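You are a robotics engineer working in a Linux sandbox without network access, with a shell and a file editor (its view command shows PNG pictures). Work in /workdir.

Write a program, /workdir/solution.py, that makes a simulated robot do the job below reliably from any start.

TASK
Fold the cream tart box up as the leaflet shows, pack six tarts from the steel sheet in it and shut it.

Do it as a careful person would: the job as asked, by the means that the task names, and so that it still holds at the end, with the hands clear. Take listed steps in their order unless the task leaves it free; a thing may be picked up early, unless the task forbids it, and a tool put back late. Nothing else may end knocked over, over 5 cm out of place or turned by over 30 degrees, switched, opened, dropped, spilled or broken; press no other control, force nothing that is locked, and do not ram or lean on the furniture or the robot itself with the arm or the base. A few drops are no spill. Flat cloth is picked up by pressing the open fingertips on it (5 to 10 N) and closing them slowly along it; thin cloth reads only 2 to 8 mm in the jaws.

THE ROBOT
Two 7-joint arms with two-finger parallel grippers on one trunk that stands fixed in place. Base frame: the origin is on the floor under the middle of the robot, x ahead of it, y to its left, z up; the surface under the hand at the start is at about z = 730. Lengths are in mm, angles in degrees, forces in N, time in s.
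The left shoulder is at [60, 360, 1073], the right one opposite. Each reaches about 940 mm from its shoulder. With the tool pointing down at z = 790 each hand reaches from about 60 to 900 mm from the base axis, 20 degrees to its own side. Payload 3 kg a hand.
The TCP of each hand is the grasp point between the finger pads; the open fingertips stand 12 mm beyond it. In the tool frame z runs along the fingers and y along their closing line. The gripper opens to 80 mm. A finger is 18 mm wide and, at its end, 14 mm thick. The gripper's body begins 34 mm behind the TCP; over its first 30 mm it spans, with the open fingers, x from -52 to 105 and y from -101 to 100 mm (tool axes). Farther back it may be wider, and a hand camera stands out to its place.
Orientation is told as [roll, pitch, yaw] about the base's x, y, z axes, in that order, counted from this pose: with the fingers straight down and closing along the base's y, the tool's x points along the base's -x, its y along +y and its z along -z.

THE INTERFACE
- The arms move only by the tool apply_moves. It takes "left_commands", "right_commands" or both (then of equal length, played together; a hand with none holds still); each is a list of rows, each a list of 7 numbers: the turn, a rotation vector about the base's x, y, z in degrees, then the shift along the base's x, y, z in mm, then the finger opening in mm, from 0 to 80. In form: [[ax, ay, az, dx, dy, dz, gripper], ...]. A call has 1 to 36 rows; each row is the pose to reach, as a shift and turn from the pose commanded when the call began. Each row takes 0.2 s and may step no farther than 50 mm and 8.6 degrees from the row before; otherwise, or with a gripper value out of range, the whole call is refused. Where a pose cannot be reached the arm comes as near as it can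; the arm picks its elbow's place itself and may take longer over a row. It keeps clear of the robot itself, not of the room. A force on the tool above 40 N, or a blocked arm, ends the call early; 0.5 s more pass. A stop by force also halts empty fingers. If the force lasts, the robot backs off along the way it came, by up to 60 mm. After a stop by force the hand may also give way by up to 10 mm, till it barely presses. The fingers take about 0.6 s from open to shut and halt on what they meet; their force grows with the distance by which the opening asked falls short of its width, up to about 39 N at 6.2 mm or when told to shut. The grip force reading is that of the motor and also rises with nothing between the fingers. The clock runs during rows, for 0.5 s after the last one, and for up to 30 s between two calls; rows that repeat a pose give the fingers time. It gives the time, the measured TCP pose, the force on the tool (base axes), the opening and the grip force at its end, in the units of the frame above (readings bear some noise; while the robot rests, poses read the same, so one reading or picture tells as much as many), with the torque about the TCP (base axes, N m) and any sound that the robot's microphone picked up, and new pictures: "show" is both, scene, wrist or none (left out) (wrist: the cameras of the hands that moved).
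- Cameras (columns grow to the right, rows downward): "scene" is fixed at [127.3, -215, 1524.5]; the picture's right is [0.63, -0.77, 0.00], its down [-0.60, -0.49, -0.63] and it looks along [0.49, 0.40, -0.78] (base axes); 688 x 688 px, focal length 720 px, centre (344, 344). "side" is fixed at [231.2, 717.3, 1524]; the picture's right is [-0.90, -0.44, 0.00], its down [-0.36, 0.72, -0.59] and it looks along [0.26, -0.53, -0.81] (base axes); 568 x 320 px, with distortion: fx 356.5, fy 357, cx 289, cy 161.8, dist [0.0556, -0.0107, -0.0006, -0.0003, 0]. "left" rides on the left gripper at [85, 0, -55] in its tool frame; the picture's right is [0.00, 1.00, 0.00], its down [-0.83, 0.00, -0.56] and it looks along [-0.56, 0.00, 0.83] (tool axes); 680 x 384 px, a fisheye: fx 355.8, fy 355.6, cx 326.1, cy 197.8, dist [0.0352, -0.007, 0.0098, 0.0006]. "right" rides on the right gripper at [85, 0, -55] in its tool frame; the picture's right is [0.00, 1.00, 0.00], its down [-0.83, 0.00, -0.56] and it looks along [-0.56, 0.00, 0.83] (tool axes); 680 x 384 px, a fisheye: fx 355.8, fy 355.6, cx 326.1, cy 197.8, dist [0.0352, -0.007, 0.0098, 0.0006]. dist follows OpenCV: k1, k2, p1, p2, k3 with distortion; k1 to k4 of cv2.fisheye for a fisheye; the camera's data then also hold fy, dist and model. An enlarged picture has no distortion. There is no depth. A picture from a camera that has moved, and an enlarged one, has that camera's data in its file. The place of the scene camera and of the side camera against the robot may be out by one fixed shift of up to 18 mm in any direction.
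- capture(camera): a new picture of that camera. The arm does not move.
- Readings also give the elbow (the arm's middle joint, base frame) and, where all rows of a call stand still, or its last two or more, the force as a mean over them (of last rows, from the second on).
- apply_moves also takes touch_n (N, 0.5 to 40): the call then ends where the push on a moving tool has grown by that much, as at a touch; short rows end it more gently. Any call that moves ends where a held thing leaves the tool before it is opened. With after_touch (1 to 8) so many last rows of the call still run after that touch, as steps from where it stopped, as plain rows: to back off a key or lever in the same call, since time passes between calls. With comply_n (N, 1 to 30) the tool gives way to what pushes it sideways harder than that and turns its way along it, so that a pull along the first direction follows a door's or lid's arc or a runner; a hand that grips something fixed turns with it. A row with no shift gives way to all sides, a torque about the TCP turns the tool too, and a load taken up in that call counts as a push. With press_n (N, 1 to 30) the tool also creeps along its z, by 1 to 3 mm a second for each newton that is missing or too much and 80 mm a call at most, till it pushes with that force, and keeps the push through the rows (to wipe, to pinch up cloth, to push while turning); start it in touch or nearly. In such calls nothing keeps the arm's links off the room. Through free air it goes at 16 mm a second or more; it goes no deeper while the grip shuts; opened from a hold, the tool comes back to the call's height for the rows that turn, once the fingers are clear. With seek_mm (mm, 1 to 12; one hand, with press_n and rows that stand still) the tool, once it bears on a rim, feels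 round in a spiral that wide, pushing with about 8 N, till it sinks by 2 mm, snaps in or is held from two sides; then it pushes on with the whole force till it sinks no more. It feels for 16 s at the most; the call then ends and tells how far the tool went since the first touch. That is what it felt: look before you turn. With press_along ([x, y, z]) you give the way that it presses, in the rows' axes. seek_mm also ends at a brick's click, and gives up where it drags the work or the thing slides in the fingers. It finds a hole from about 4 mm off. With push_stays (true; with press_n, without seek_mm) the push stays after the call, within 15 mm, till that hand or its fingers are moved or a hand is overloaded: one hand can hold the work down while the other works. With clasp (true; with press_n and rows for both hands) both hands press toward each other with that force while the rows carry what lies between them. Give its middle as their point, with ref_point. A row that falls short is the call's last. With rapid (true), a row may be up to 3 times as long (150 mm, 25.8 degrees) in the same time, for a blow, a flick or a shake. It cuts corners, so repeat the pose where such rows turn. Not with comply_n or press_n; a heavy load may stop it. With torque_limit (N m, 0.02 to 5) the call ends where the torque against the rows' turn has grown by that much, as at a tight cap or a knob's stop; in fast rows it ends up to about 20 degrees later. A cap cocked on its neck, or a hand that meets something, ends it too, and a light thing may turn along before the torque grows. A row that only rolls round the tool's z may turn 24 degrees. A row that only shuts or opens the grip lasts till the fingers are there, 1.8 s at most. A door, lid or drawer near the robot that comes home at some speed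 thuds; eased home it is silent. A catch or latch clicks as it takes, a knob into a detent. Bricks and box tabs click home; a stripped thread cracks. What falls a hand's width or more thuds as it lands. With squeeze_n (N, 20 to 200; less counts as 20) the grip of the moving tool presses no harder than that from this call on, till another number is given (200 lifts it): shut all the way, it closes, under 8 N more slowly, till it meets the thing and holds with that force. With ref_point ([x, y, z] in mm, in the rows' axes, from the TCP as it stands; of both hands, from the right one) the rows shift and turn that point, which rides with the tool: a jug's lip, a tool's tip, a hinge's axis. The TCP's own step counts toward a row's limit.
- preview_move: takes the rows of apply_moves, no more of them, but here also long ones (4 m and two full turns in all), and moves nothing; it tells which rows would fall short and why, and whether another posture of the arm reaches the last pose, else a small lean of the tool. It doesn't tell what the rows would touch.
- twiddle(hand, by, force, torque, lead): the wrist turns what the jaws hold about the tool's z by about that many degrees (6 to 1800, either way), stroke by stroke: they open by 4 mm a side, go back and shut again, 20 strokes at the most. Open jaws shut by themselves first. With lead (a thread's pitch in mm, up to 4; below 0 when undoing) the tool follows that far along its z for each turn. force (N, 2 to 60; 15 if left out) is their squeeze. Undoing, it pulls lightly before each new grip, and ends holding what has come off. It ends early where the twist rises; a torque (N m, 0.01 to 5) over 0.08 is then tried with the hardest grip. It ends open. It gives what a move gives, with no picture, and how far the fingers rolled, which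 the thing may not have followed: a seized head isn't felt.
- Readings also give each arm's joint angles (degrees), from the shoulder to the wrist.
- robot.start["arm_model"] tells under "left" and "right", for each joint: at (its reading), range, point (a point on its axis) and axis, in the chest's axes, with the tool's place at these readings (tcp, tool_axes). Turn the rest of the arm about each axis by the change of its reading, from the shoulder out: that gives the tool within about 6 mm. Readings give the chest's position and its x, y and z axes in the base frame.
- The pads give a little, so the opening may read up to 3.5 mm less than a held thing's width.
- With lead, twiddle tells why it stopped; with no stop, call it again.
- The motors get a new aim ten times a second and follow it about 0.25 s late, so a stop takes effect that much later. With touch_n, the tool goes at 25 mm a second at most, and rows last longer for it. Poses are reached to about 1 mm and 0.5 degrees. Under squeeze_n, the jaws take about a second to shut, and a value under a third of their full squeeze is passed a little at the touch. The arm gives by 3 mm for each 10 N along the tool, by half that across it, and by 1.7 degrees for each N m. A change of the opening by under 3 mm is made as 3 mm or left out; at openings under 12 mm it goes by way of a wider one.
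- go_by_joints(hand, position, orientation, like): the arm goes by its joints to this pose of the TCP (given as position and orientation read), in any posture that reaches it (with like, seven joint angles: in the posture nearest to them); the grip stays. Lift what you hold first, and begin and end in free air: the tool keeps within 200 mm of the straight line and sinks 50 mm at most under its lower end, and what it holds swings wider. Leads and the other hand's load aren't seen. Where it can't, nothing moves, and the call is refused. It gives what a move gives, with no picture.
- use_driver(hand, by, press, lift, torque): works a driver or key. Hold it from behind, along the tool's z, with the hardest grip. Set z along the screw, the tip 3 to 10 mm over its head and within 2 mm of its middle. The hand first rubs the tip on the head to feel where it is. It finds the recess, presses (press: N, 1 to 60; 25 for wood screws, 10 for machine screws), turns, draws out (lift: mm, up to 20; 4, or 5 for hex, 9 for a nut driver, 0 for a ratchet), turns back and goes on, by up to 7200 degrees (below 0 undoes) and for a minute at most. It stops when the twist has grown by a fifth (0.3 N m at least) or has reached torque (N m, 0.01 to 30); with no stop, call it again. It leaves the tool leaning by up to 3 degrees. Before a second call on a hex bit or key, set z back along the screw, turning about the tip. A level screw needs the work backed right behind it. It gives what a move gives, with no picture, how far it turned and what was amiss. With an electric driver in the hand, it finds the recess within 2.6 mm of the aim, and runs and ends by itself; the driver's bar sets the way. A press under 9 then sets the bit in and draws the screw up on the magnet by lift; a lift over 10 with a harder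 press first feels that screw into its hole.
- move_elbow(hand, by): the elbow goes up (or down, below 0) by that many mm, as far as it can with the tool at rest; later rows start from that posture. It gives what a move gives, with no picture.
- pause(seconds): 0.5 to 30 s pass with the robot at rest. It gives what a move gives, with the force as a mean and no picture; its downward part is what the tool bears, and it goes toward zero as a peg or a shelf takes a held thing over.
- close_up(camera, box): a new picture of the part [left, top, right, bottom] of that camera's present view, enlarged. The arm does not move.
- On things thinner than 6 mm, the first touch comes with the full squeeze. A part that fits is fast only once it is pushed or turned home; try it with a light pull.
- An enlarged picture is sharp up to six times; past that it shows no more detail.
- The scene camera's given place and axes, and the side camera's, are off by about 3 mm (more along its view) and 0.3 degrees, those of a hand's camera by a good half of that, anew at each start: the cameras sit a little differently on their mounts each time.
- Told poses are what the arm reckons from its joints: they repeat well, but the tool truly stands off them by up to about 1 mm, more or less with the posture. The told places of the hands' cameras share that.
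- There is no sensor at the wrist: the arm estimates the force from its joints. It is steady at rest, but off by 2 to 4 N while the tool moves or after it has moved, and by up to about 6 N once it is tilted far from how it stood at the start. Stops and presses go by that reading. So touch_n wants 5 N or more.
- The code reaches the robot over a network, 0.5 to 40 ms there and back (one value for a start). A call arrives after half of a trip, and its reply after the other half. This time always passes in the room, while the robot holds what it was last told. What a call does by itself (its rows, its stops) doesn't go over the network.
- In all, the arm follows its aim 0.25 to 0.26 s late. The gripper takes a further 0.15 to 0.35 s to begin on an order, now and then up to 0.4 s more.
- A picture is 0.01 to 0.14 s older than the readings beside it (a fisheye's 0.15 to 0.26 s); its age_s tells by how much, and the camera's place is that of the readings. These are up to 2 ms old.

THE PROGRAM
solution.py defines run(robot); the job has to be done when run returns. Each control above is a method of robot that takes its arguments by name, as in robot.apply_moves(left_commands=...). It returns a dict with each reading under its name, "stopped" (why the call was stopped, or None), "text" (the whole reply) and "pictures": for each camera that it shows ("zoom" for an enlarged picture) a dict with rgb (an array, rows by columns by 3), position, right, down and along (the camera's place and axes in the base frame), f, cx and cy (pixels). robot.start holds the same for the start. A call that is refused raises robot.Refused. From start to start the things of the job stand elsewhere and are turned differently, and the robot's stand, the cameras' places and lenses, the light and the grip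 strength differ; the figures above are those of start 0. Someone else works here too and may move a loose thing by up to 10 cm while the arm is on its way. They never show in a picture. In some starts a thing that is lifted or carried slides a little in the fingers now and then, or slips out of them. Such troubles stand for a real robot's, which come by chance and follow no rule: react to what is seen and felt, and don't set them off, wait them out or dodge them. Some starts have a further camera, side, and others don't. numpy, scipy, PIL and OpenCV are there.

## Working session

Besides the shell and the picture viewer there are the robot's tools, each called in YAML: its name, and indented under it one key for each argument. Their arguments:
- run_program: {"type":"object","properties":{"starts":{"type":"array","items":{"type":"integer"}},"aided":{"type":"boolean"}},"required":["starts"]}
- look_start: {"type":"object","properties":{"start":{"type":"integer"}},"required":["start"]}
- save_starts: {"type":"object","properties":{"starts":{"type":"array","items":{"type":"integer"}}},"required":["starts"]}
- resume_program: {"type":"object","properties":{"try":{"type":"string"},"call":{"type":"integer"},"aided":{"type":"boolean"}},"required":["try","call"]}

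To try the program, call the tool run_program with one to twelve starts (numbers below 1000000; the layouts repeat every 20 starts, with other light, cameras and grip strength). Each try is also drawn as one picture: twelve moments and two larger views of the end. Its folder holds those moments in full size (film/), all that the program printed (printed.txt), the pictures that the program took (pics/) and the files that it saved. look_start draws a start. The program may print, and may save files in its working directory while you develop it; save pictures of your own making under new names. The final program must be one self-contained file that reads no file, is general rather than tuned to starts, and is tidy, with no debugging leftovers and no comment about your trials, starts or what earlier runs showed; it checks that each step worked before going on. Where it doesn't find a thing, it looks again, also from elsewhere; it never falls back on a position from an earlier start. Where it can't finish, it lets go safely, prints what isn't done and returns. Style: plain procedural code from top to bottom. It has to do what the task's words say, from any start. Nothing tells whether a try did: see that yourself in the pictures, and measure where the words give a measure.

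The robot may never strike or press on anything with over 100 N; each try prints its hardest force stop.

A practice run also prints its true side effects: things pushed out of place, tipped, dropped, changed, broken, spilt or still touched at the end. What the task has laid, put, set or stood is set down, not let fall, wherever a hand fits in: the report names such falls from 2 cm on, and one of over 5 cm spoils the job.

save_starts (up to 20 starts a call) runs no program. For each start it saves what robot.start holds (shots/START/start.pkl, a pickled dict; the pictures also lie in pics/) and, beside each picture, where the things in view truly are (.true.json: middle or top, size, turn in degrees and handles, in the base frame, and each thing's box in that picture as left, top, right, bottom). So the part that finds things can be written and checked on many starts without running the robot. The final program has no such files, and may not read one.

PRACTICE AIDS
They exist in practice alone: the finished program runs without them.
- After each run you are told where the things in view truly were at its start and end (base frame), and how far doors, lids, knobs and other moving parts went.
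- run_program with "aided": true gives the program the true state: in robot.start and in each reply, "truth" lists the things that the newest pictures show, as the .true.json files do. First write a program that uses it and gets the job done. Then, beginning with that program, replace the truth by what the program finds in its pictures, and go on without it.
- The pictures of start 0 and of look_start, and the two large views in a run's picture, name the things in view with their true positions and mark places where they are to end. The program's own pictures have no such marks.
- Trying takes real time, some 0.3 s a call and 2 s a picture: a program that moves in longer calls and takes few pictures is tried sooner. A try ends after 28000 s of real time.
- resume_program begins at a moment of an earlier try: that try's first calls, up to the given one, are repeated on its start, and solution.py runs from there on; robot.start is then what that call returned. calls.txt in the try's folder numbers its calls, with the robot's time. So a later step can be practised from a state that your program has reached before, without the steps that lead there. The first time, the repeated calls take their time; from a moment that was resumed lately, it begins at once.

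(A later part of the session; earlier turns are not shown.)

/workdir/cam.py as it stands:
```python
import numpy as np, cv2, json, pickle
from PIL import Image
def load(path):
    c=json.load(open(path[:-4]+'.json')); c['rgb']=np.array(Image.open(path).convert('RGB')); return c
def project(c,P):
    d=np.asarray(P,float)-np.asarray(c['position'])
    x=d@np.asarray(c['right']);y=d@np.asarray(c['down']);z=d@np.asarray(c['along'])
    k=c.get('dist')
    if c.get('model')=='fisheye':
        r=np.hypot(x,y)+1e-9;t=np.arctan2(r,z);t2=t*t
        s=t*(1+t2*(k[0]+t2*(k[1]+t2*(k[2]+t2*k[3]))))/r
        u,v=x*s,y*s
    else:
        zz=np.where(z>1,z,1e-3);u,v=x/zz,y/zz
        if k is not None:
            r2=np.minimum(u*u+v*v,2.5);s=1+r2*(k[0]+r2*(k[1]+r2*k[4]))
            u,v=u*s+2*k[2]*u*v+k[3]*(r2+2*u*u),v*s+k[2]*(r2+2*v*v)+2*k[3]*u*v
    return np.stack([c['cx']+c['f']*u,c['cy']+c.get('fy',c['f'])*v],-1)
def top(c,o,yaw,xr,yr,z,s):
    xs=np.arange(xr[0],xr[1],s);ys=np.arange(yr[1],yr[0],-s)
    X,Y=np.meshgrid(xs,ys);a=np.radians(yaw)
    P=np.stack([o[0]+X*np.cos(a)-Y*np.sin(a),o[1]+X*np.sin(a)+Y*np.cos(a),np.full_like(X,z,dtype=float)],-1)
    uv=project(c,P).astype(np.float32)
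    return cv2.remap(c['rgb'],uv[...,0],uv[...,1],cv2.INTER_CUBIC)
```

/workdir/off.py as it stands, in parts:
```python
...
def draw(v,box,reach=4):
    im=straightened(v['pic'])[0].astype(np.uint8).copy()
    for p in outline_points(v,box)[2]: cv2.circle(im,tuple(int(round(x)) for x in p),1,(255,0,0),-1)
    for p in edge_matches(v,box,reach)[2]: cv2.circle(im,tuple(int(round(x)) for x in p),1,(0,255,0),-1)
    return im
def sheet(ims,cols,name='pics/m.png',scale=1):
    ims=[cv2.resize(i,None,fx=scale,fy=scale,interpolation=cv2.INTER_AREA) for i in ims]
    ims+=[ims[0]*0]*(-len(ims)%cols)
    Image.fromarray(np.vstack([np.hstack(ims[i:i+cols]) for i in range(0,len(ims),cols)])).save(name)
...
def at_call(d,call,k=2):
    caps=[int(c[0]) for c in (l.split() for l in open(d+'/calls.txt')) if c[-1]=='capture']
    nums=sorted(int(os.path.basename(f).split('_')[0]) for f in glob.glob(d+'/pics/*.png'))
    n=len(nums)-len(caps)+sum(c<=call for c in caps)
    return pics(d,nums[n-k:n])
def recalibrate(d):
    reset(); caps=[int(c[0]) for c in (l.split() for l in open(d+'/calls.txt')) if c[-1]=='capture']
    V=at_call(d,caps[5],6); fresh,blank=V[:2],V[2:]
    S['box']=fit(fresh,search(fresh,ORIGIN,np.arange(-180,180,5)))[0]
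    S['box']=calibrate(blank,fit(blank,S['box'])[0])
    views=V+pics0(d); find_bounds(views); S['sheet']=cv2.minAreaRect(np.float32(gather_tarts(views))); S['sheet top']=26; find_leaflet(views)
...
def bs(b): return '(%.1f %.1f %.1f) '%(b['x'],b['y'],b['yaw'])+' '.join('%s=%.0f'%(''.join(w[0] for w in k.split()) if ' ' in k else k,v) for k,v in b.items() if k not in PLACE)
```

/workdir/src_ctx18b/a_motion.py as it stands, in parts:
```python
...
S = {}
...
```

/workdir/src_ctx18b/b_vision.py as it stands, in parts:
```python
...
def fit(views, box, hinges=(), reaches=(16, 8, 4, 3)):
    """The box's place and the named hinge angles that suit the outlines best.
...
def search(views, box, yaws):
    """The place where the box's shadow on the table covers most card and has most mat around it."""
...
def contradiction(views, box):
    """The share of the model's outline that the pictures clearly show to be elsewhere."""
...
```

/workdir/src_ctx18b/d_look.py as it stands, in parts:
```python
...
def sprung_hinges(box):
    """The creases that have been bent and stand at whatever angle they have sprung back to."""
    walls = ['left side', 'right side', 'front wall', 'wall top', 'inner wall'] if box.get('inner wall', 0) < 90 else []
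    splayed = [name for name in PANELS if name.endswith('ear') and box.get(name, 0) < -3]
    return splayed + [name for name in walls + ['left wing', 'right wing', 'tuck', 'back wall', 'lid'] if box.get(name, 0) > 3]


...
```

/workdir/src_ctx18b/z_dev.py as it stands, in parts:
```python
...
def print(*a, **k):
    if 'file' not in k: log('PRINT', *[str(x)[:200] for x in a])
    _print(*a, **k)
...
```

View /tmp/s1.png

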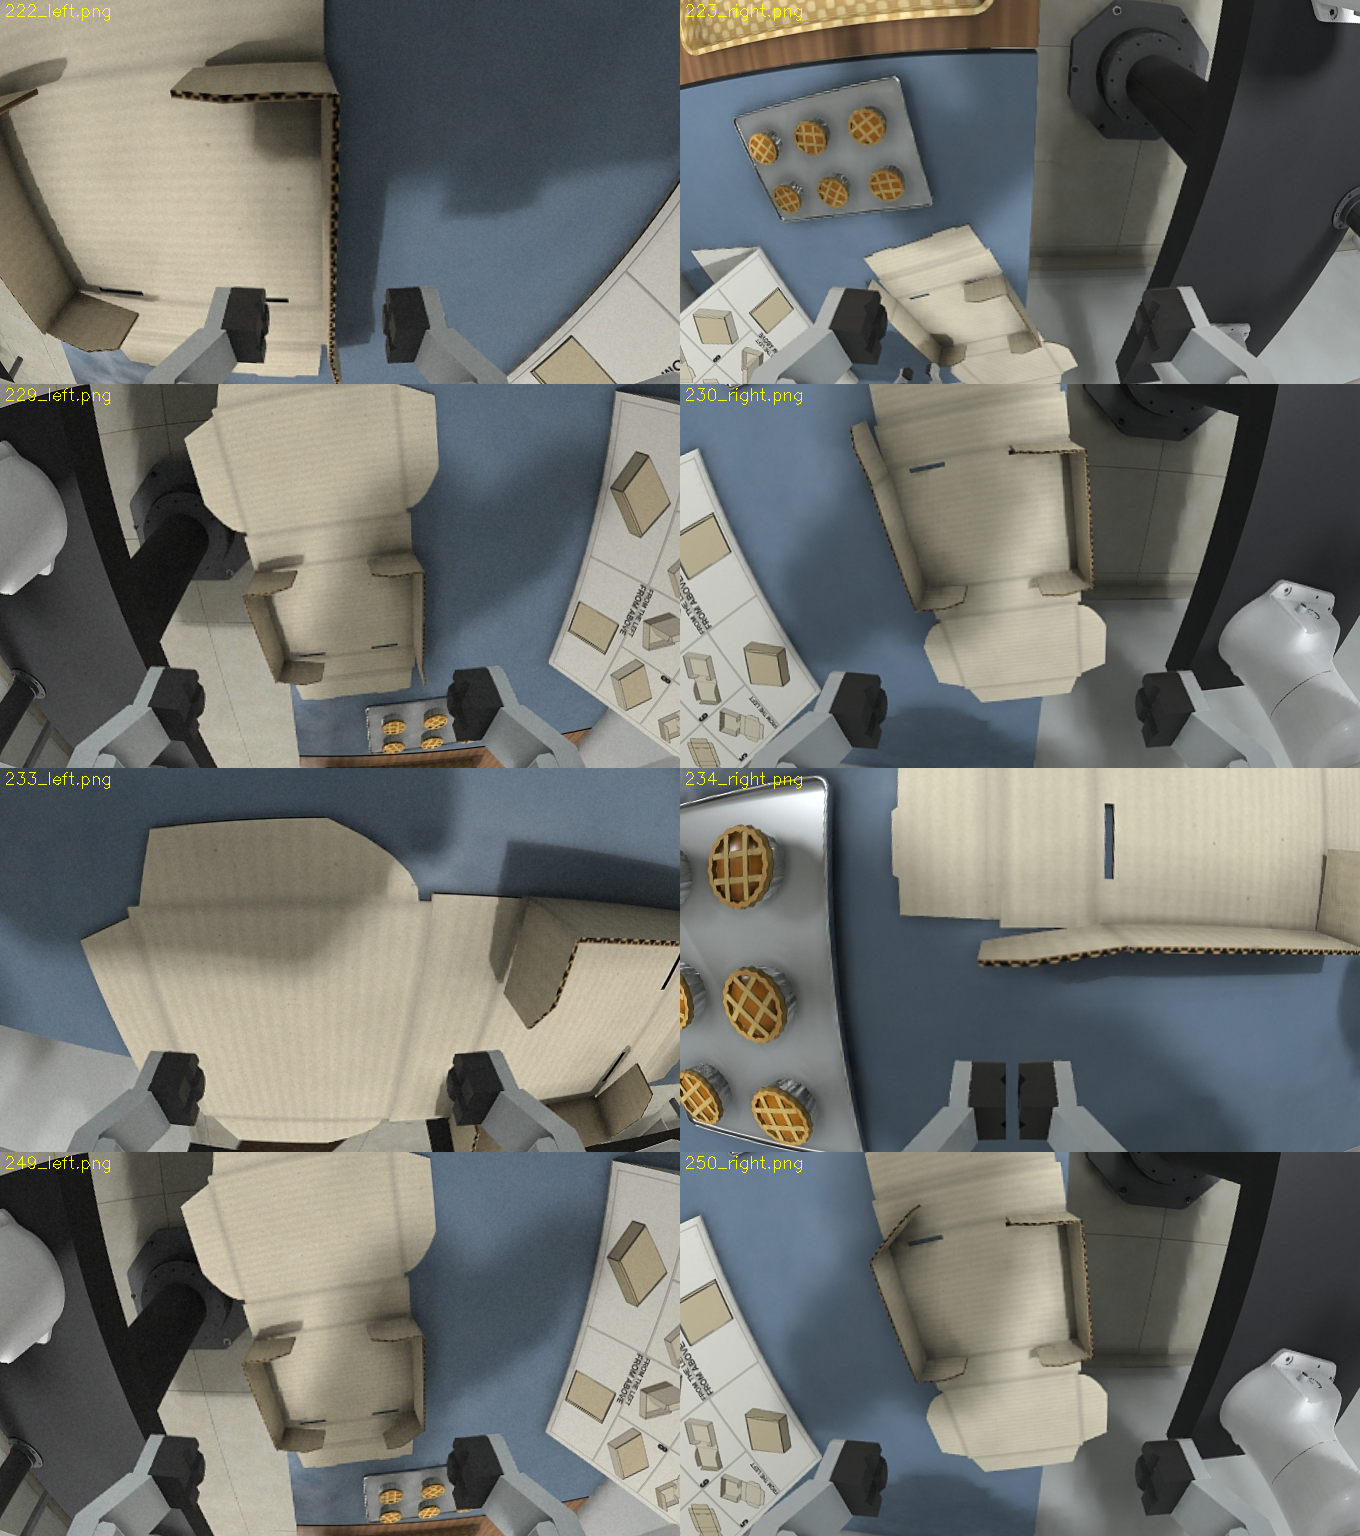

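View /tmp/s.png

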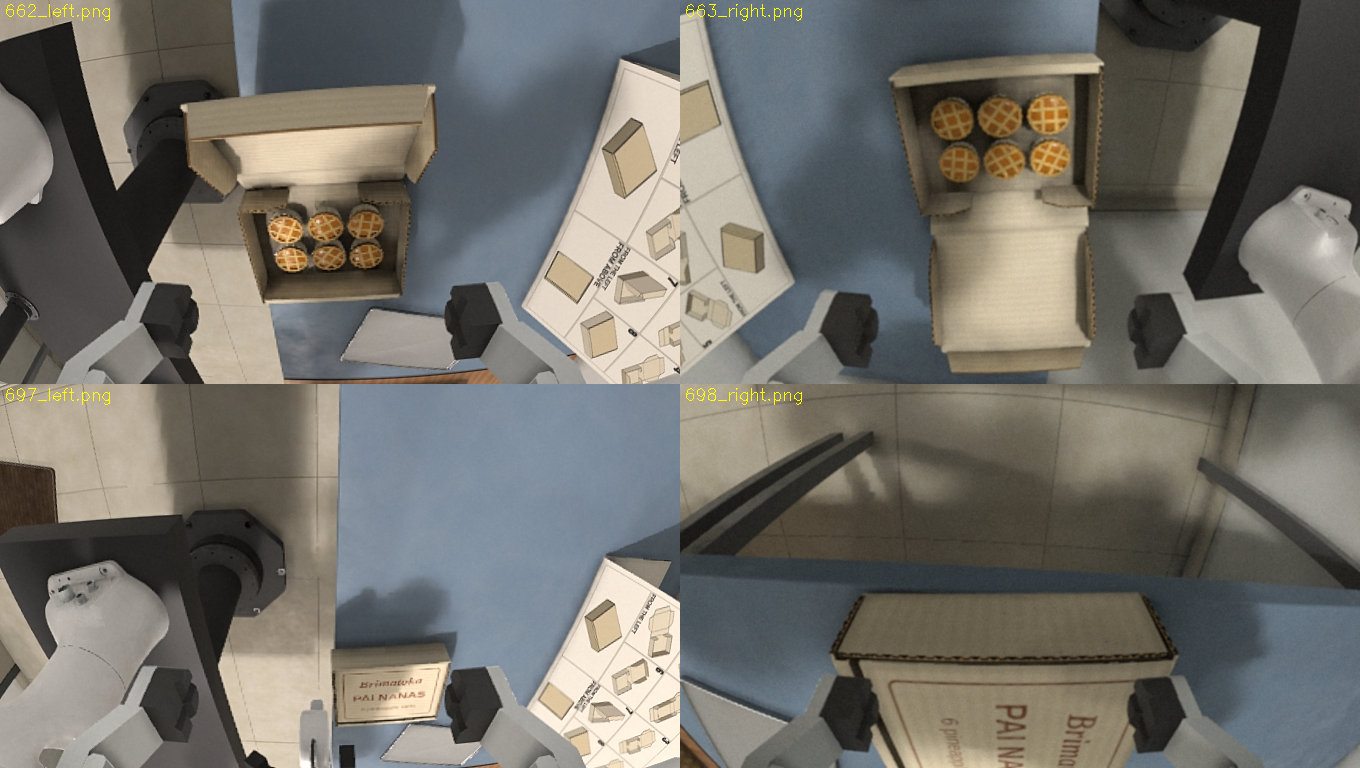

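```bash
cd /workdir; sed -n 190,252p runs/134_start1039/calls.txt; ls runs/134_start1039/film; cat src/a_motion.py
```

```text
190 407.3 s apply_moves
191 409.2 s apply_moves
192 411.1 s apply_moves
193 413.9 s apply_moves
194 417.4 s apply_moves
195 417.5 s capture
196 417.5 s capture
197 422.4 s apply_moves
198 424.1 s apply_moves
199 424.2 s capture
200 424.2 s capture
201 424.4 s preview_move
202 425.9 s apply_moves
203 427.3 s apply_moves
204 428.0 s apply_moves
205 429.6 s apply_moves
206 433.5 s apply_moves
207 442.1 s pause
208 444.4 s apply_moves
209 445.5 s apply_moves
210 448.3 s apply_moves
211 449.6 s apply_moves
212 453.8 s apply_moves
213 453.8 s capture
214 453.8 s capture
215 458.3 s apply_moves
216 459.9 s apply_moves
217 459.9 s capture
218 459.9 s capture
219 460.1 s preview_move
220 461.6 s apply_moves
221 463.2 s apply_moves
222 464.1 s apply_moves
223 465.9 s apply_moves
224 467.8 s apply_moves
225 469.0 s apply_moves
226 470.7 s apply_moves
227 471.5 s apply_moves
228 472.2 s apply_moves
229 475.8 s apply_moves
230 478.1 s apply_moves
231 479.1 s apply_moves
232 487.2 s apply_moves
233 490.0 s apply_moves
234 491.3 s apply_moves
235 492.6 s apply_moves
236 494.0 s apply_moves
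237 495.3 s apply_moves
238 496.5 s apply_moves
239 498.6 s apply_moves
240 499.8 s apply_moves
241 500.7 s apply_moves
242 502.2 s apply_moves
243 504.3 s apply_moves
244 506.5 s apply_moves
245 507.4 s apply_moves
246 510.2 s apply_moves
247 511.3 s apply_moves
248 515.5 s apply_moves
249 515.5 s capture
250 515.5 s capture
251 520.1 s apply_moves
252 521.6 s apply_moves
00_0s.png
01_25s.png
02_49s.png
03_98s.png
04_129s.png
05_181s.png
06_240s.png
07_306s.png
08_383s.png
09_502s.png
10_627s.png
11_757s.png
"""Fold the cream tart box as the leaflet shows, pack six tarts in it and shut it.

The hand cameras track a hinged model of the box by its outline against the blue mat. Each crease
is over-bent and held, because card springs back, while the other hand pins the box down.

Box frame: the origin is on the table under the middle of the base, y points to the lid, z up.
A hand pose is (TCP, tool axes as columns, finger opening). Lengths are in mm, angles in degrees.
"""
import re
from contextlib import suppress

import cv2
import numpy as np
from scipy.optimize import least_squares
from scipy.sparse import csr_matrix
from scipy.sparse.csgraph import dijkstra
from scipy.spatial.transform import Rotation

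X, Y, Z = np.eye(3)
HANDS = ('left', 'right')
OTHER = {'left': 'right', 'right': 'left'}
SIDE = {'left': 1, 'right': -1}
TOOL_DOWN = np.diag([-1.0, 1.0, -1.0])
TABLE = 730.0
CARD = 2.9
TIP = (0, 0, 12)
TIP_FRONT = (-9, 0, 12)
TIP_BACK = (9, 0, 12)
WRIST = (0, 0, -207)

# All that is known so far: the robot, its last reply, the hands' aims, the box, the cameras' mounts and the surroundings.
S = {}


class Trouble(Exception):
    """A step did not go as planned and may be tried again."""


class OutOfReach(Trouble):
    """An arm cannot follow its rows."""


class Unfinished(Exception):
    """The job cannot be finished."""


# ---------------------------------------------------------------- geometry

def unit(v):
    return np.asarray(v, float) / np.linalg.norm(v)


def rot(axis, degrees):
    return cv2.Rodrigues(unit(axis) * np.radians(degrees))[0]


def sin(degrees):
    return np.sin(np.radians(degrees))


def cos(degrees):
    return np.cos(np.radians(degrees))


def wrapped(degrees):
    return (degrees + 180) % 360 - 180


def leaning(camera_side, lean=0):
    """Tool axes with the fingers down, the camera on the given side and the hand leaning to it."""
    side = unit(camera_side)
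    z = -side * sin(lean) - Z * cos(lean)
    x = side * cos(lean) - Z * sin(lean)
    return np.stack([x, np.cross(z, x), z], 1)


def to_world(points, box=None):
    box = box or S['box']
    return np.asarray(points, float) @ rot(Z, box['yaw']).T + [box['x'], box['y'], TABLE]


def to_box(points, box=None):
    box = box or S['box']
    return (np.asarray(points, float) - [box['x'], box['y'], TABLE]) @ rot(Z, box['yaw'])


def at(place, axes, opening, point=TIP):
    """The hand pose that puts a point of the tool on a place."""
    return np.asarray(place, float) - axes @ np.asarray(point, float), axes, opening


def raised(pose, by):
    return pose[0] + Z * by, pose[1], pose[2]


def opened(pose, opening):
    return pose[0], pose[1], opening


def world(pose, box=None):
    """A hand pose of the box frame in the base frame."""
    box = box or S['box']
    return to_world(pose[0], box), rot(Z, box['yaw']) @ pose[1], pose[2]


def above(x, y, height, yaw, opening=80):
    """A pose in the base frame with the fingers down and their tips at a height over the table."""
    return np.array([x, y, TABLE + height + TIP[2]]), rot(Z, yaw) @ TOOL_DOWN, opening


# ---------------------------------------------------------------- moving the arms

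def reading(hand, name):
    return np.array(S['reply'][hand + '_' + name], float)


def measured(hand):
    turn = Rotation.from_euler('xyz', reading(hand, 'orientation'), degrees=True).as_matrix()
    return reading(hand, 'position'), turn @ TOOL_DOWN


def tip_height(hand):
    position, axes = measured(hand)
    return (position + axes @ TIP)[2] - TABLE


def box_force(hand):
    return reading(hand, 'contact_force') @ rot(Z, S['box']['yaw'])


def sync(*hands):
    """Count further rows from where the hands are measured to be."""
    for hand in hands:
        S['aim'][hand] = measured(hand) + (S['aim'][hand][2],)


def rows_through(ways, mm, degrees):
    """Rows in small steps through each hand's poses, with the hands passing their poses together."""
    rows = {hand: [S['aim'][hand]] for hand in ways}
    for index in range(max(len(poses) for poses in ways.values())):
        legs = {hand: (rows[hand][-1], poses[min(index, len(poses) - 1)]) for hand, poses in ways.items()}
        turns = {hand: Rotation.from_matrix(b[1] @ a[1].T).as_rotvec() for hand, (a, b) in legs.items()}
        steps = max(max(np.linalg.norm(b[0] - a[0]) / mm, np.degrees(np.linalg.norm(turns[hand])) / degrees)
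                    for hand, (a, b) in legs.items())
        count = max(1, int(np.ceil(steps - 1e-6)))
        for hand, (a, b) in legs.items():
            rows[hand] += [(a[0] + (b[0] - a[0]) * t, Rotation.from_rotvec(turns[hand] * t).as_matrix() @ a[1],
                            a[2] + (b[2] - a[2]) * t) for t in np.arange(1, count + 1) / count]
    return {hand: poses[1:] for hand, poses in rows.items()}


def as_rows(hand, poses):
    origin, axes, _ = S['aim'][hand]
    return [np.r_[Rotation.from_matrix(a @ axes.T).as_rotvec(degrees=True), p - origin, np.clip(g, 0, 80)].tolist()
            for p, a, g in poses]


def move_both(ways, mm=40, degrees=8, soft=0, **options):
    """Move each given hand through its poses. Raises Trouble where the robot stops or falls short.

    The robot may stop for a lost thing where card or pastry only gives in the grip, or for a jolt at the hand that
    holds still. As many such stops as soft tells are passed over.
    """
    rows = rows_through(ways, mm, degrees)
    for first in range(0, max(len(poses) for poses in rows.values()), 36):
        commands = {hand + '_commands': as_rows(hand, poses[first:first + 36]) for hand, poses in rows.items()}
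        S['aim'].update({hand: poses[first:first + 36][-1] for hand, poses in rows.items()})
        reply = S['reply'] = S['robot'].apply_moves(**commands, **options)
        S['clicks'] += sum(line.count('click') for line in reply['text'].splitlines() if line.startswith('heard'))
        stop = re.search(r'row (\d+)(?: \((\w+) hand)?', reply['stopped'] or '')
        if stop and soft and ('left the tool' in reply['stopped'] or stop[2] in set(HANDS) - set(ways)):
            rest = {hand: rows.get(hand, [])[first + int(stop[1]) - 1:] or [S['aim'][hand]] for hand in HANDS}
            sync(*HANDS)
            return move_both(rest, mm, degrees, soft - 1, **options)
        if reply['stopped']:
            sync(*HANDS)
            raise (OutOfReach if 'blocked' in reply['stopped'] else Trouble)(reply['stopped'])
        if 'out of reach' in reply['text'] or any(np.linalg.norm(measured(h)[0] - S['aim'][h][0]) > 20 for h in rows):
            sync(*rows)
            raise OutOfReach('a hand fell short of its aim')


def check_reach(stances):
    """Ask the robot, without moving, whether the arms can go through stances of the box frame."""
    commands = {hand + '_commands': as_rows(hand, [world(stance[hand]) for stance in stances]) for hand in stances[0]}
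    if 'would fall short' in S['robot'].preview_move(**commands)['text']:
        raise OutOfReach('the arms have too little room here')


def move(hand, poses, **options):
    move_both({hand: poses}, **options)


def work(hand, poses, **options):
    """Move a hand through poses of the box frame."""
    move(hand, [world(pose) for pose in poses], **options)


def pause(seconds):
    S['reply'] = S['robot'].pause(seconds=seconds)


def bearing_of(hand, position):
    x, y, _ = position - S['shoulder'][hand]
    return np.degrees(np.arctan2(y, x))


def yaw_of(hand, pose):
    """The hand's turn about the vertical, counted within the range of its wrist."""
    middle = bearing_of(hand, pose[0]) - 45 * SIDE[hand]
    return middle + wrapped(np.degrees(np.arctan2(-pose[1][1, 0], -pose[1][0, 0])) - middle)


def arm_at(hand, joints):
    """The TCP, the tool axes and the elbow at these joint angles."""
    model = S['arms'][hand]
    points = np.array(list(model['point']) + [model['tcp']], float)
    axes = np.array(model['axis'], float)
    tool = np.array(model['tool_axes'], float).T
    for i in range(7):
        turn = rot(axes[i], joints[i] - model['at'][i])
        points[i + 1:] = (points[i + 1:] - points[i]) @ turn.T + points[i]
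        axes[i + 1:] = axes[i + 1:] @ turn.T
        tool = turn @ tool
    return points[7] + S['chest'], tool, points[3] + S['chest']


def set_posture(hand, tilt=0):
    """High over the table, give the arm a plain posture with its elbow up, or tilted outward by an angle."""
    position, axes, _ = S['aim'][hand]
    wanted = arm_shape(hand, position[None], axes[None], tilt)[0][0]
    if np.linalg.norm(reading(hand, 'elbow') - wanted) < 20 and abs(reading(hand, 'joint angles')[2]) < 25:
        return
    low, high = np.array(S['arms'][hand]['range'], float).T
    bearing = bearing_of(hand, position)
    guess = [-SIDE[hand] * bearing, 25, 0, 120, 0, 40, SIDE[hand] * (yaw_of(hand, S['aim'][hand]) - bearing)]

    def misfit(joints):
        tcp, tool, elbow = arm_at(hand, joints)
        return np.r_[3 * (tcp - position), 900 * Rotation.from_matrix(tool @ axes.T).as_rotvec(),
                     0.2 * (elbow - wanted), 0.03 * joints[2]]

    joints = least_squares(misfit, np.clip(guess, low + 1, high - 1), bounds=(low, high), xtol=1e-4).x
    orientation = Rotation.from_matrix(axes @ TOOL_DOWN).as_euler('xyz', degrees=True)
    try:
        S['reply'] = S['robot'].go_by_joints(hand=hand, position=position.tolist(),
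                                             orientation=orientation.tolist(), like=joints.tolist())
    except S['robot'].Refused:
        return
    sync(hand)


def route(hand, goal, height):
    """Up to a height, across with the wrist turning inside its range, and down to the goal. At no height, straight there."""
    if not height:
        return [goal] * 3
    start = S['aim'][hand]
    up, down = (raised(pose, max(0, TABLE + height + TIP[2] - pose[0][2])) for pose in (start, goal))
    first, last = yaw_of(hand, start), yaw_of(hand, goal)
    across = [(up[0] + (down[0] - up[0]) * t, rot(Z, first + (last - first) * t) @ TOOL_DOWN, goal[2]) for t in (1 / 3, 2 / 3)]
    return [up, *across, down, goal, goal, goal]


def go(goals, height=90):
    """Bring hands to their goals through free air, with the fingertips at least this high on the way."""
    move_both({hand: route(hand, goal, height) for hand, goal in goals.items()})
    sync(*goals)
```

```bash
cd /workdir; cat t17d.py; cat mkres.py; cat dev.py; cat src/z_dev.py
```

```text
from off import *
import pickle
d='runs/127_start1004'; recalibrate(d); print(S['box'],S['mount'],S['leaflet'],S['sheet'])
box={'x':480,'y':250,'yaw':15,**LOCKED_FRONT,'left back ear':86,'right back ear':86,'left front ear':86,'right front ear':86,'left wing':91,'right wing':91,'tuck':66,'back wall':38,'lid':3}
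for c in (582,612,619):
    V=at_call(d,c,2)
    if c==582: box=fit(V,search(V,box,np.arange(0,30,4)))[0]
    box,n,sp=fit(V,box,sprung_hinges(box)+['lid'],(10,6,4,3)); print(c,bs(box),n,sp,contradiction(V,box))
    if c==612: keep=dict(box)
pickle.dump((dict(S),keep),open('/tmp/s1004.pkl','wb'))
for c in (640,662,688,714):
    V=at_call(d,c,2); box.update({'back wall':55,'lid':53,'tuck':45})
    box=fit(V,search(V,box,np.arange(0,30,4)))[0]
    for _ in range(2): box,n,sp=fit(V,box,sprung_hinges(box),(10,6,4,3))
    print(c,bs(box),n,sp,contradiction(V,box))
"""mkres.py PICKLE STEP CALL: harness build from a state rebuilt offline; extra code is read from stdin"""
import sys,glob,pickle,py_compile,numpy as np,json
def plain(v):
    if isinstance(v, dict): return {k: plain(x) for k, x in v.items()}
    if isinstance(v, (list, tuple, np.ndarray)): return [plain(x) for x in v]
    return v.item() if isinstance(v, np.generic) else v
S,box=pickle.load(open(sys.argv[1],'rb'))
base=[json.loads(l) for l in open('/workdir/runs/123_start164/state.jsonl')][-1]['S']
st={**base,**plain(S),'box':plain(box),'sheet top':10 if sys.argv[2]=='13' else 26,'shunned':[]}
for k in ('shoulder','arms','chest'): st.pop(k)
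s=''.join(open(f).read() for f in sorted(glob.glob('/workdir/src/[a-g]_*.py')))+open('/workdir/src/z_dev.py').read()
s=s.replace('RESUME = None','RESUME = '+repr({'step':int(sys.argv[2]),'call':int(sys.argv[3]),'S':{**st,**{k:base[k] for k in ('shoulder','arms','chest')}}}))
open('/workdir/solution.py','w').write(s+sys.stdin.read()); py_compile.compile('/workdir/solution.py',doraise=True)
#!/usr/bin/env python3
"""dev.py [last] | dev.py RUN STEP [last]: build solution.py with the harness"""
import sys,glob,json,py_compile
s=''.join(open(f).read() for f in sorted(glob.glob('/workdir/src/[a-g]_*.py')))+open('/workdir/src/z_dev.py').read()
a=sys.argv[1:]
if len(a)>=2:
    d=glob.glob('/workdir/runs/'+a[0]+'*')[0]
    st=[j for j in map(json.loads,open(d+'/state.jsonl')) if j['step']==int(a[1])][0]
    s=s.replace('RESUME = None','RESUME = '+repr(st)); print(d.split('/')[-1],'call',st['call']); a=a[2:]
if a: s=s.replace('LAST = 99','LAST = '+a[0])
open('/workdir/solution.py','w').write(s); py_compile.compile('/workdir/solution.py',doraise=True)


# ---- development harness
import json, time, traceback
np.set_printoptions(precision=1, suppress=True, linewidth=200)
RESUME = None
LAST = 99
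D = {'T': {}, 'n': 0, 'tarts': [], 'fmax': 0}
TN = {'lid flap': 'tuck'}
def log(*a):
    with open('log.txt', 'a') as f: print('%4d %5.0f' % (D['n'], S['reply'].get('time', 0)), *a, file=f)
def note(r):
    ts = r.get('truth') or []
    for t in ts:
        n = t['name'].replace('cream tart box ', '')
        n = n.replace('left', 'R').replace('right', 'left').replace('R', 'right').replace('lid wing', 'wing'); n = TN.get(n, n)
        D['T'][n] = t
    if any(t['name'] == 'tart' for t in ts): D['tarts'] = [t['centre'] for t in ts if t['name'] == 'tart']
class Spy:
    def __init__(s, r): s.r = r; s.start = r.start; s.Refused = r.Refused
    def __getattr__(s, k):
        def f(**kw):
            r = getattr(s.r, k)(**kw); D['n'] += 1; note(r)
            if k == 'preview_move' and 'fall short' in r['text']: log('   !! preview', r['text'][:260].replace('\n', ' '))
            if k == 'apply_moves':
                ls = [l[:150] for l in r['text'].split('\n') if 'short by' in l or 'sound' in l or 'heard' in l]
                if ls or r['stopped']: log('   !!', (r['stopped'] or '')[:150], ls)
                with open('moves.txt', 'a') as o:
                    print(D['n'], '%.1f' % r['time'], [x.name for x in traceback.extract_stack() if x.name not in ('f', 'w', 'move_both', 'move', 'work')][-1], end=' ', file=o)
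                    if 'box' in S:
                        keep = S['reply']; S['reply'] = r
                        for h in HANDS:
                            p, A = measured(h); print(h[0].upper() + ('*' if h + '_commands' in kw else ''), to_box(p + A @ TIP), 'F', box_force(h), 'g%.1f/%.1f' % (r[h + '_finger_gap'], r[h + '_finger_force']), 'tl %.0f ey %.0f' % (tilt_of(h), r[h + '_elbow'][1]), end=' | ', file=o)
                        S['reply'] = keep
                    print(file=o)
            return r
        return f
def tilt_of(h):
    m = S['arms'][h]; q = reading(h, 'joint angles'); P = np.array(m['point'], float); A = np.array(m['axis'], float)
    for i in range(6):
        R = rot(A[i], q[i] - m['at'][i]); P[i + 1:] = (P[i + 1:] - P[i]) @ R.T + P[i]; A[i + 1:] = A[i + 1:] @ R.T
    l = unit(P[5] - P[0]); lev = unit(np.cross(Z, l)); e = P[3] - P[0]
    return np.degrees(np.arctan2(e @ lev, e @ np.cross(l, lev))) * SIDE[h]
def short(n): return ''.join(w[0] for w in n.split()) if ' ' in n else n
def boxstr(b): return '(%.1f %.1f %.1f) ' % (b['x'], b['y'], b['yaw']) + ' '.join('%s=%.0f' % (short(k), v) for k, v in b.items() if k not in PLACE and abs(v) > 0.5)
def truthstr():
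    t = D['T'].get('cream tart box')
    if not t: return ''
    return 'TRUE (%d %d %d t%d) ' % (*t['centre'][:2], t['yaw'], t['tilt']) + ' '.join('%s=%.0f' % (short(k), v['now']) for k, v in D['T'].items() if abs(v.get('now', 0)) > 0.5)
def wrap(name, before=None, after=None):
    g = globals()[name]
    def w(*a, **k):
        if before: before(*a, **k)
        r = g(*a, **k)
        if after: after(r, *a, **k)
        return r
    w.__name__ = name; globals()[name] = w
wrap('fit', after=lambda r, *a, **k: D.update(fit=r))
wrap('contradiction', after=lambda r, views, box: log('     fit', boxstr({k: box[k] for k in PLACE}), 'n %d spread %.2f contra %.2f' % (D['fit'][1], D['fit'][2], r)))
wrap('locate', after=lambda r, *a, **k: log('  located', 'moved %.1f' % r, boxstr(S['box']), '|', truthstr()))
wrap('survey', after=lambda r: log('  survey', boxstr(S['box']), truthstr(), 'edge', S['edge'], 'wall', S['wall'], 'leaflet', np.array(S['leaflet']), np.array(S['sheet'][0]), np.array(S['sheet'][1]), S['mount']))
wrap('confirm_place', after=lambda r, *a, **k: log('     fit hover %.1f' % distance_moved(D['fit'][0], S['box'])))
wrap('slide', before=lambda g: log('  slide to', g))
wrap('carry', before=lambda g, h: log('  carry to', g))
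wrap('make_room', after=lambda r, st, la, y: log('  room', tilted_margins(st, [box_place()])[:, 0].round(), '%.0f' % step_margin(st, y, [box_place()])[0]))
wrap('push_edge', after=lambda r, h, p, o: log('  pushed', r, box_force(h).round()))
wrap('look_at_tarts', after=lambda r: log('  tarts in', [to_box([*t, 730])[:2].round().tolist() for t in r[0]], 'out', [t.round().tolist() for t in r[1]], 'TRUE', D['tarts']))
_print = print
def print(*a, **k):
    if 'file' not in k: log('PRINT', *[str(x)[:200] for x in a])
    _print(*a, **k)
_steps = steps
def plain(v):
    if isinstance(v, dict): return {k: plain(x) for k, x in v.items()}
    if isinstance(v, (list, tuple, np.ndarray)): return [plain(x) for x in v]
    return v.item() if isinstance(v, np.generic) else v
def steps():
    def noted(i, title, action):
        def f(*a):
            log('STEP', i, title)
            with open('state.jsonl', 'a') as o: _print(json.dumps({'step': i, 'call': D['n'], 'S': plain({k: v for k, v in S.items() if k not in ('robot', 'reply', 'aim', 'views')})}), file=o)
            if i <= LAST: action(*a)
        return f
    return [(st[0], noted(i, st[0], st[1]), *st[2:]) for i, st in enumerate(_steps()) if not ((RESUME and i < RESUME['step']) or i > LAST + 1)]
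_begin = begin
def begin(robot):
    robot = Spy(robot); note(robot.start)
    if not RESUME: return _begin(robot)
    S['clicks'] = 0; S['pinning'] = None; S['at work'] = False; S.update(RESUME['S']); D['n'] = RESUME['call']; S.update(robot=robot, reply=robot.start, chest=np.array(S['chest']))
    for k in ('mount', 'shoulder'): S[k] = {h: np.array(v) for h, v in S[k].items()}
    S['aim'] = {h: measured(h) + (min(80, robot.start[h + '_finger_gap']),) for h in HANDS}
_work = work
def tracing(names, least=6, cam='right', every=1, when=lambda: True, skip=0):
    global work
    def work(hand, poses, **k):
        if len(poses) < least or not when(): return _work(hand, poses, **k)
        if skip: _work(hand, poses[:skip], **k)
        for i in range(skip, len(poses), every):
            _work(hand, poses[i:i + every], **k)
            for c in cam.split(): S['robot'].capture(camera=c)
            p, A = measured(hand)
            log(' tr', hand[0], to_box(p + A @ TIP), 'F', box_force(hand).round(), ' '.join('%s=%.0f' % (short(n), D['T'][n]['now']) for n in names if n in D['T']))
wrap('free_spot', after=lambda r, i: log('  spot', np.array(r)))
wrap('tart_is_held', after=lambda r: log('     fit held', r) if r else log('  NOT HELD', D['tarts']))
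```

```bash
cd /workdir; cat > t19b.py <<'E'
from off import *
d='runs/134_start1039'; recalibrate(d); print(S['box'],S['edge'])
box={**S['box'],'left side':83,'right side':80,'left back ear':86,'right back ear':86,'left front ear':-13,'right front ear':86}
V=at_call(d,196,2)
box=fit(V,search(V,box,np.arange(-20,100,4)))[0]
box,n,sp=fit(V,box,sprung_hinges(box),(10,6,4,3)); print(196,bs(box),n,sp,contradiction(V,box))
V=at_call(d,200,2); b,n,sp=fit(V,box,sprung_hinges(box)); print(200,bs(b),n,sp,contradiction(V,b))
ims=[draw(v,b) for v in V]
V=at_call(d,214,2); box['left front ear']=86
box=fit(V,box)[0]
box,n,sp=fit(V,box,sprung_hinges(box),(10,6,4,3)); print(214,bs(box),n,sp,contradiction(V,box))
ims+=[draw(v,box) for v in V]
sheet(ims,2,scale=0.85)
E
python3 t19b.py; grep -h -A8 'STEP 6' runs/1[0-3]*/log.txt 2>/dev/null | grep located | head -80 | cut -c1-220
```

```text
{'x': 543.0006355361406, 'y': 248.65691341115752, 'yaw': 26.01098418690793} 390.0
196 (463.5 197.4 9.2) ls=85 rs=80 lbe=86 rbe=86 lfe=-8 rfe=86 205 0.37190376520375873 0.0
200 (463.4 197.3 9.2) ls=85 rs=80 lbe=86 rbe=86 lfe=-9 rfe=86 297 0.15732769862364748 0.0
214 (466.6 201.7 10.4) ls=85 rs=82 lbe=86 rbe=86 lfe=86 rfe=86 195 0.3629659317983969 0.005
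 171   370   located moved 2.3 (394.1 213.4 20.9) rs=79 ls=85 rbe=82 lbe=82 rfe=82 lfe=82 | TRUE (394 214 21 t0) ls=89 lbe=89 lfe=87 rfe=84 rs=79 rbe=85
 156   346   located moved 2.6 (366.6 297.7 15.6) rs=89 ls=85 rbe=82 lbe=82 rfe=82 | TRUE (367 299 16 t0) ls=85 lfe=-8 lbe=88 rfe=83 rs=84 rbe=88
 169   360   located moved 1.8 (373.6 287.2 17.4) rs=88 ls=84 rbe=82 lbe=82 rfe=82 | TRUE (374 287 17 t0) lbe=82 ls=85 rbe=86 rfe=84 rs=86 lfe=-7
 147   330   located moved 1.4 (376.4 284.0 17.2) rs=86 ls=85 rbe=82 lbe=82 rfe=82 | TRUE (377 284 17 t0) rs=86 ls=86 rfe=84 lfe=-9 lbe=86 rbe=86
 156   337   located moved 1.5 (407.4 203.2 20.3) rs=87 ls=83 rbe=82 lbe=82 rfe=82 | TRUE (408 203 20 t0) rbe=86 rs=85 rfe=84 lfe=-1 ls=84 lbe=86
 204   459   located moved 0.8 (485.8 133.4 20.1) rs=85 ls=84 rbe=82 lbe=82 rfe=82 | TRUE (485 134 20 t0) lbe=88 ls=85 rbe=88 rs=85 lfe=-6 rfe=85
 140   327   located moved 1.1 (457.9 236.6 12.0) rs=84 ls=85 rbe=82 lbe=82 rfe=82 | TRUE (456 238 12 t0) rbe=88 rs=79 lbe=87 rfe=83 lfe=-7 ls=85
 135   309   located moved 1.5 (422.2 199.4 21.7) rs=85 ls=85 rbe=82 lbe=82 rfe=82 | TRUE (422 200 22 t0) rs=85 rfe=84 ls=85 lfe=-8 lbe=86 rbe=90
 140   325   located moved 1.8 (431.0 139.6 27.7) rs=79 ls=84 rbe=82 lbe=82 rfe=82 lfe=82 | TRUE (431 140 28 t0) ls=88 lbe=87 rs=80 rbe=87 rfe=84 lfe=86
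 158   345   located moved 1.0 (416.6 214.9 21.2) rs=85 ls=84 rbe=82 lbe=82 rfe=82 | TRUE (417 214 21 t0) rs=85 rfe=83 rbe=85 lbe=85 lfe=-1 ls=84
 204   430   located moved 0.9 (446.8 238.8 7.2) ls=84 rs=84 rbe=82 lbe=82 rfe=82 | TRUE (447 240 8 t0) ls=85 lbe=90 lfe=-6 rfe=84 rs=85 rbe=87
 253   535   located moved 1.2 (410.4 298.3 2.7) ls=84 rs=84 rbe=82 lbe=82 rfe=82 | TRUE (410 299 3 t0) ls=84 lfe=-1 lbe=87 rfe=84 rs=85 rbe=87
 228   510   located moved 2.2 (452.2 255.6 2.9) ls=84 rs=77 rbe=82 lbe=82 rfe=82 | TRUE (451 256 3 t0) rbe=88 rs=78 lbe=87 rfe=84 lfe=-1 ls=84
 214   427   located moved 0.9 (409.4 248.7 12.0) ls=83 rs=85 rbe=82 lbe=82 rfe=82 | TRUE (409 249 12 t0) ls=83 lbe=87 lfe=-1 rfe=83 rs=86 rbe=88
 168   353   located moved 1.7 (446.0 248.7 5.2) ls=84 rs=85 rbe=82 lbe=82 rfe=82 | TRUE (446 248 5 t0) rs=85 rfe=83 rbe=87 lbe=88 lfe=-6 ls=85
 209   460   located moved 1.3 (380.2 290.6 9.8) ls=84 rs=88 rbe=82 lbe=82 rfe=82 | TRUE (380 291 10 t0) rs=86 rfe=83 rbe=86 lbe=87 ls=84 lfe=-1
 185   384   located moved 3.6 (380.8 312.8 4.2) ls=84 rs=84 rbe=82 lbe=82 rfe=82 | TRUE (381 314 5 t0) lbe=88 ls=84 lfe=-1 rbe=86 rfe=84 rs=85
 203   419   located moved 1.4 (382.5 290.3 10.2) ls=83 rs=85 rbe=82 lbe=82 rfe=82 | TRUE (382 291 10 t0) rbe=90 rs=85 lbe=90 ls=83 lfe=-1 rfe=84
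 204   420   located moved 0.6 (386.4 280.7 8.1) ls=84 rs=84 rbe=82 lbe=82 rfe=82 | TRUE (386 282 8 t0) ls=84 lbe=90 lfe=-5 rfe=83 rs=85 rbe=89
 198   432   located moved 1.5 (447.9 253.4 4.3) ls=84 rs=82 rbe=82 lbe=82 rfe=82 | TRUE (448 255 4 t0) rs=79 ls=84 rbe=90 lbe=87 rfe=83 lfe=-1
 171   376   located moved 1.8 (458.0 208.4 10.2) ls=84 rs=84 rbe=82 lbe=82 rfe=82 | TRUE (459 208 10 t0) ls=84 lbe=86 lfe=-1 rfe=83 rs=85 rbe=86
 175   357   located moved 0.6 (380.1 286.4 9.0) ls=83 rs=88 rbe=82 lbe=82 rfe=82 | TRUE (381 286 9 t0) lbe=83 ls=83 rbe=87 rfe=85 rs=85 lfe=-1
 216   454   located moved 1.0 (391.1 272.0 9.0) ls=84 rs=85 rbe=82 lbe=82 rfe=82 | TRUE (391 272 9 t0) rs=85 ls=84 rfe=84 lfe=-1 lbe=88 rbe=87
 183   400   located moved 1.2 (464.8 222.9 4.9) ls=83 rs=85 rbe=82 lbe=82 rfe=82 | TRUE (465 223 5 t0) rbe=88 rs=86 rfe=85 lfe=-1 lbe=88 ls=84
 167   347   located moved 1.6 (456.6 199.0 12.4) ls=83 rs=79 rbe=82 lbe=82 rfe=82 | TRUE (456 200 12 t0) rs=80 rfe=83 ls=84 lfe=-1 lbe=88 rbe=90
 190   396   located moved 1.4 (477.9 205.7 5.9) ls=87 rs=88 rbe=82 lbe=82 rfe=82 | TRUE (479 206 6 t0) ls=87 lbe=85 lfe=-13 rfe=85 rs=88 rbe=86
 166   343   located moved 1.9 (455.2 199.3 12.2) ls=87 rs=78 rbe=82 lbe=82 rfe=82 | TRUE (455 200 12 t0) rs=79 rfe=85 ls=87 lfe=-12 lbe=89 rbe=91
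 218   469   located moved 2.8 (441.1 261.9 3.9) ls=87 rs=79 rbe=82 lbe=82 rfe=82 lfe=82 | TRUE (441 263 4 t0) rbe=88 rs=79 lbe=90 ls=87 lfe=86 rfe=83
 215   435   located moved 0.6 (475.8 221.2 23.2) ls=86 rs=80 rbe=82 lbe=82 rfe=82 | TRUE (476 223 24 t0) ls=87 lbe=88 lfe=-13 rfe=83 rs=81 rbe=87
 227   472   located moved 1.4 (377.6 265.3 10.8) ls=86 rs=86 rbe=82 lbe=82 rfe=82 | TRUE (377 266 11 t0) ls=87 lbe=88 lfe=-12 rfe=83 rs=86 rbe=90
 201   404   located moved 3.2 (443.6 297.9 -1.5) ls=87 rs=81 rbe=82 lbe=82 rfe=82 lfe=82 | TRUE (444 299 -1 t0) ls=88 lfe=89 lbe=90 rfe=83 rs=81 rbe=88
 159   331   located moved 0.5 (482.6 220.8 1.0) ls=86 rs=88 rbe=82 lbe=82 rfe=82 | TRUE (482 220 1 t0) rbe=86 rs=89 rfe=86 lfe=-9 lbe=86 ls=86
 225   472   located moved 0.9 (383.3 298.6 7.9) ls=86 rs=88 rbe=82 lbe=82 rfe=82 | TRUE (383 299 8 t0) lbe=87 ls=86 rbe=91 rs=88 lfe=-11 rfe=84
 147   313   located moved 0.2 (464.1 217.8 7.0) ls=86 rs=87 rbe=82 lbe=82 rfe=82 | TRUE (463 218 7 t0) ls=86 lbe=89 rs=88 rbe=88 rfe=83 lfe=-11
 171   370   located moved 1.8 (466.7 176.3 13.5) ls=86 rs=80 rbe=82 lbe=82 rfe=82 | TRUE (467 177 14 t0) ls=87 lbe=89 rs=80 rbe=89 rfe=84 lfe=-12
 211   448   located moved 0.8 (442.4 263.6 -1.9) ls=86 lbe=86 lfe=-10 rs=79 rbe=86 rfe=86 | TRUE (443 264 -2 t0) lbe=86 ls=86 rbe=87 rs=79 rfe=83 lfe=-10
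 158   328   located moved 0.6 (375.6 290.2 10.0) ls=87 lbe=86 lfe=-13 rs=80 rbe=86 rfe=86 | TRUE (375 290 10 t0) ls=88 rs=80 lbe=86 rbe=86 lfe=-13 rfe=83
 226   454   located moved 1.4 (418.6 308.5 2.3) ls=87 lbe=86 lfe=-13 rs=89 rbe=86 rfe=86 | TRUE (418 309 2 t0) lbe=89 ls=87 rbe=88 lfe=-13 rfe=85 rs=89
 200   419   located moved 1.9 (443.2 250.1 5.2) ls=87 lbe=86 lfe=-13 rs=82 rbe=86 rfe=86 | TRUE (443 251 5 t0) rs=80 rbe=90 ls=88 lbe=89 rfe=83 lfe=-13
 172   367   located moved 3.8 (465.8 205.9 8.8) ls=86 lbe=86 lfe=-12 rs=88 rbe=86 rfe=86 | TRUE (467 206 8 t0) lbe=84 ls=87 lfe=-12 rfe=85 rs=88 rbe=90
 168   347   located moved 3.6 (443.6 263.9 4.2) ls=87 lbe=86 lfe=86 rs=81 rbe=86 rfe=86 | TRUE (443 264 4 t0) lbe=90 ls=87 lfe=90 rfe=83 rs=81 rbe=89
 207   446   located moved 1.2 (456.1 256.4 2.3) ls=87 lbe=86 lfe=-12 rs=79 rbe=86 rfe=86 | TRUE (457 257 2 t0) rs=79 rfe=84 rbe=87 lfe=-12 ls=87 lbe=88
 201   424   located moved 1.3 (410.0 259.8 5.6) ls=87 lbe=86 lfe=-13 rs=88 rbe=86 rfe=86 | TRUE (410 259 6 t0) ls=87 lbe=88 lfe=-13 rfe=86 rs=88 rbe=89
 221   469   located moved 1.8 (463.3 196.7 11.3) ls=87 lbe=86 lfe=-12 rs=80 rbe=86 rfe=86 | TRUE (463 199 11 t0) ls=87 lbe=88 lfe=-12 rfe=84 rs=80 rbe=91
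 205   433   located moved 1.2 (446.0 245.1 5.9) ls=86 lbe=86 lfe=-12 rs=87 rbe=86 rfe=86 | TRUE (447 245 6 t0) rs=88 rbe=92 rfe=85 lbe=87 lfe=-12 ls=87
 171   356   located moved 2.1 (462.7 195.5 11.3) ls=86 lbe=86 lfe=-12 rs=80 rbe=86 rfe=86 | TRUE (463 197 11 t0) lfe=-12 ls=87 lbe=88 rbe=91 rfe=84 rs=80
 176   360   located moved 1.0 (386.3 283.8 8.8) ls=86 lbe=86 lfe=-11 rs=90 rbe=86 rfe=86 | TRUE (386 284 9 t0) rfe=84 rs=90 lfe=-11 ls=86 lbe=87 rbe=89
 206   439   located moved 1.0 (440.5 256.7 -1.9) ls=87 lbe=86 lfe=-12 rs=82 rbe=86 rfe=86 | TRUE (442 257 -2 t0) rs=82 ls=87 rfe=81 lfe=-12 rbe=87 lbe=86
 160   328   located moved 1.0 (374.8 290.4 10.2) ls=85 lbe=86 lfe=-9 rs=89 rbe=86 rfe=86 | TRUE (374 291 10 t0) ls=86 lbe=88 lfe=-9 rbe=91 rs=88 rfe=84
 197   403   located moved 1.2 (350.2 313.2 11.2) ls=86 lbe=86 lfe=-12 rs=88 rbe=86 rfe=86 | TRUE (349 315 11 t0) ls=87 lbe=87 lfe=-12 rbe=89 rfe=86 rs=88
 213   446   located moved 1.0 (377.1 287.7 8.9) ls=87 lbe=86 lfe=-12 rs=88 rbe=86 rfe=86 | TRUE (377 288 9 t0) ls=87 lbe=88 lfe=-12 rbe=85 rfe=85 rs=88
 200   429   located moved 3.8 (436.5 212.6 12.7) ls=87 lbe=86 lfe=-13 rs=87 rbe=86 rfe=86 | TRUE (436 213 12 t0) ls=87 lbe=89 lfe=-13 rfe=85 rs=88 rbe=89
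 301   617   located moved 3.0 (380.9 287.8 9.6) ls=87 lbe=86 lfe=-13 rs=87 rbe=86 rfe=86 | TRUE (382 289 9 t0) lbe=85 ls=88 lfe=-13 rfe=83 rs=88 rbe=91
 220   452   located moved 1.0 (360.7 305.3 10.1) ls=87 lbe=86 lfe=-13 rs=83 rbe=86 rfe=86 | TRUE (360 305 10 t0) lbe=89 ls=87 lfe=-13 rfe=85 rs=89 rbe=87
 163   337   located moved 0.6 (384.1 284.0 9.2) ls=86 lbe=86 lfe=-10 rs=89 rbe=86 rfe=86 | TRUE (383 285 9 t0) ls=86 lbe=89 lfe=-10 rfe=83 rs=87 rbe=89
 158   334   located moved 1.1 (464.2 223.8 3.8) ls=86 lbe=86 lfe=-12 rs=88 rbe=86 rfe=86 | TRUE (465 223 4 t0) ls=87 lfe=-12 lbe=86 rbe=87 rfe=86 rs=88
 223   471   located moved 1.4 (385.0 300.0 7.0) ls=86 lbe=86 lfe=-12 rs=86 rbe=86 rfe=86 | TRUE (385 300 7 t0) rfe=83 lfe=-12 rs=87 ls=87 rbe=89 lbe=86
 172   379   located moved 1.6 (447.9 221.6 7.8) ls=87 lbe=86 lfe=-13 rs=87 rbe=86 rfe=86 | TRUE (448 222 8 t0) lfe=-13 ls=87 lbe=87 rfe=83 rs=88 rbe=92
 178   351   located moved 0.9 (462.5 175.3 13.1) ls=87 lbe=86 lfe=-13 rs=81 rbe=86 rfe=86 | TRUE (462 176 13 t0) ls=87 lfe=-13 lbe=89 rfe=84 rs=81 rbe=90
```

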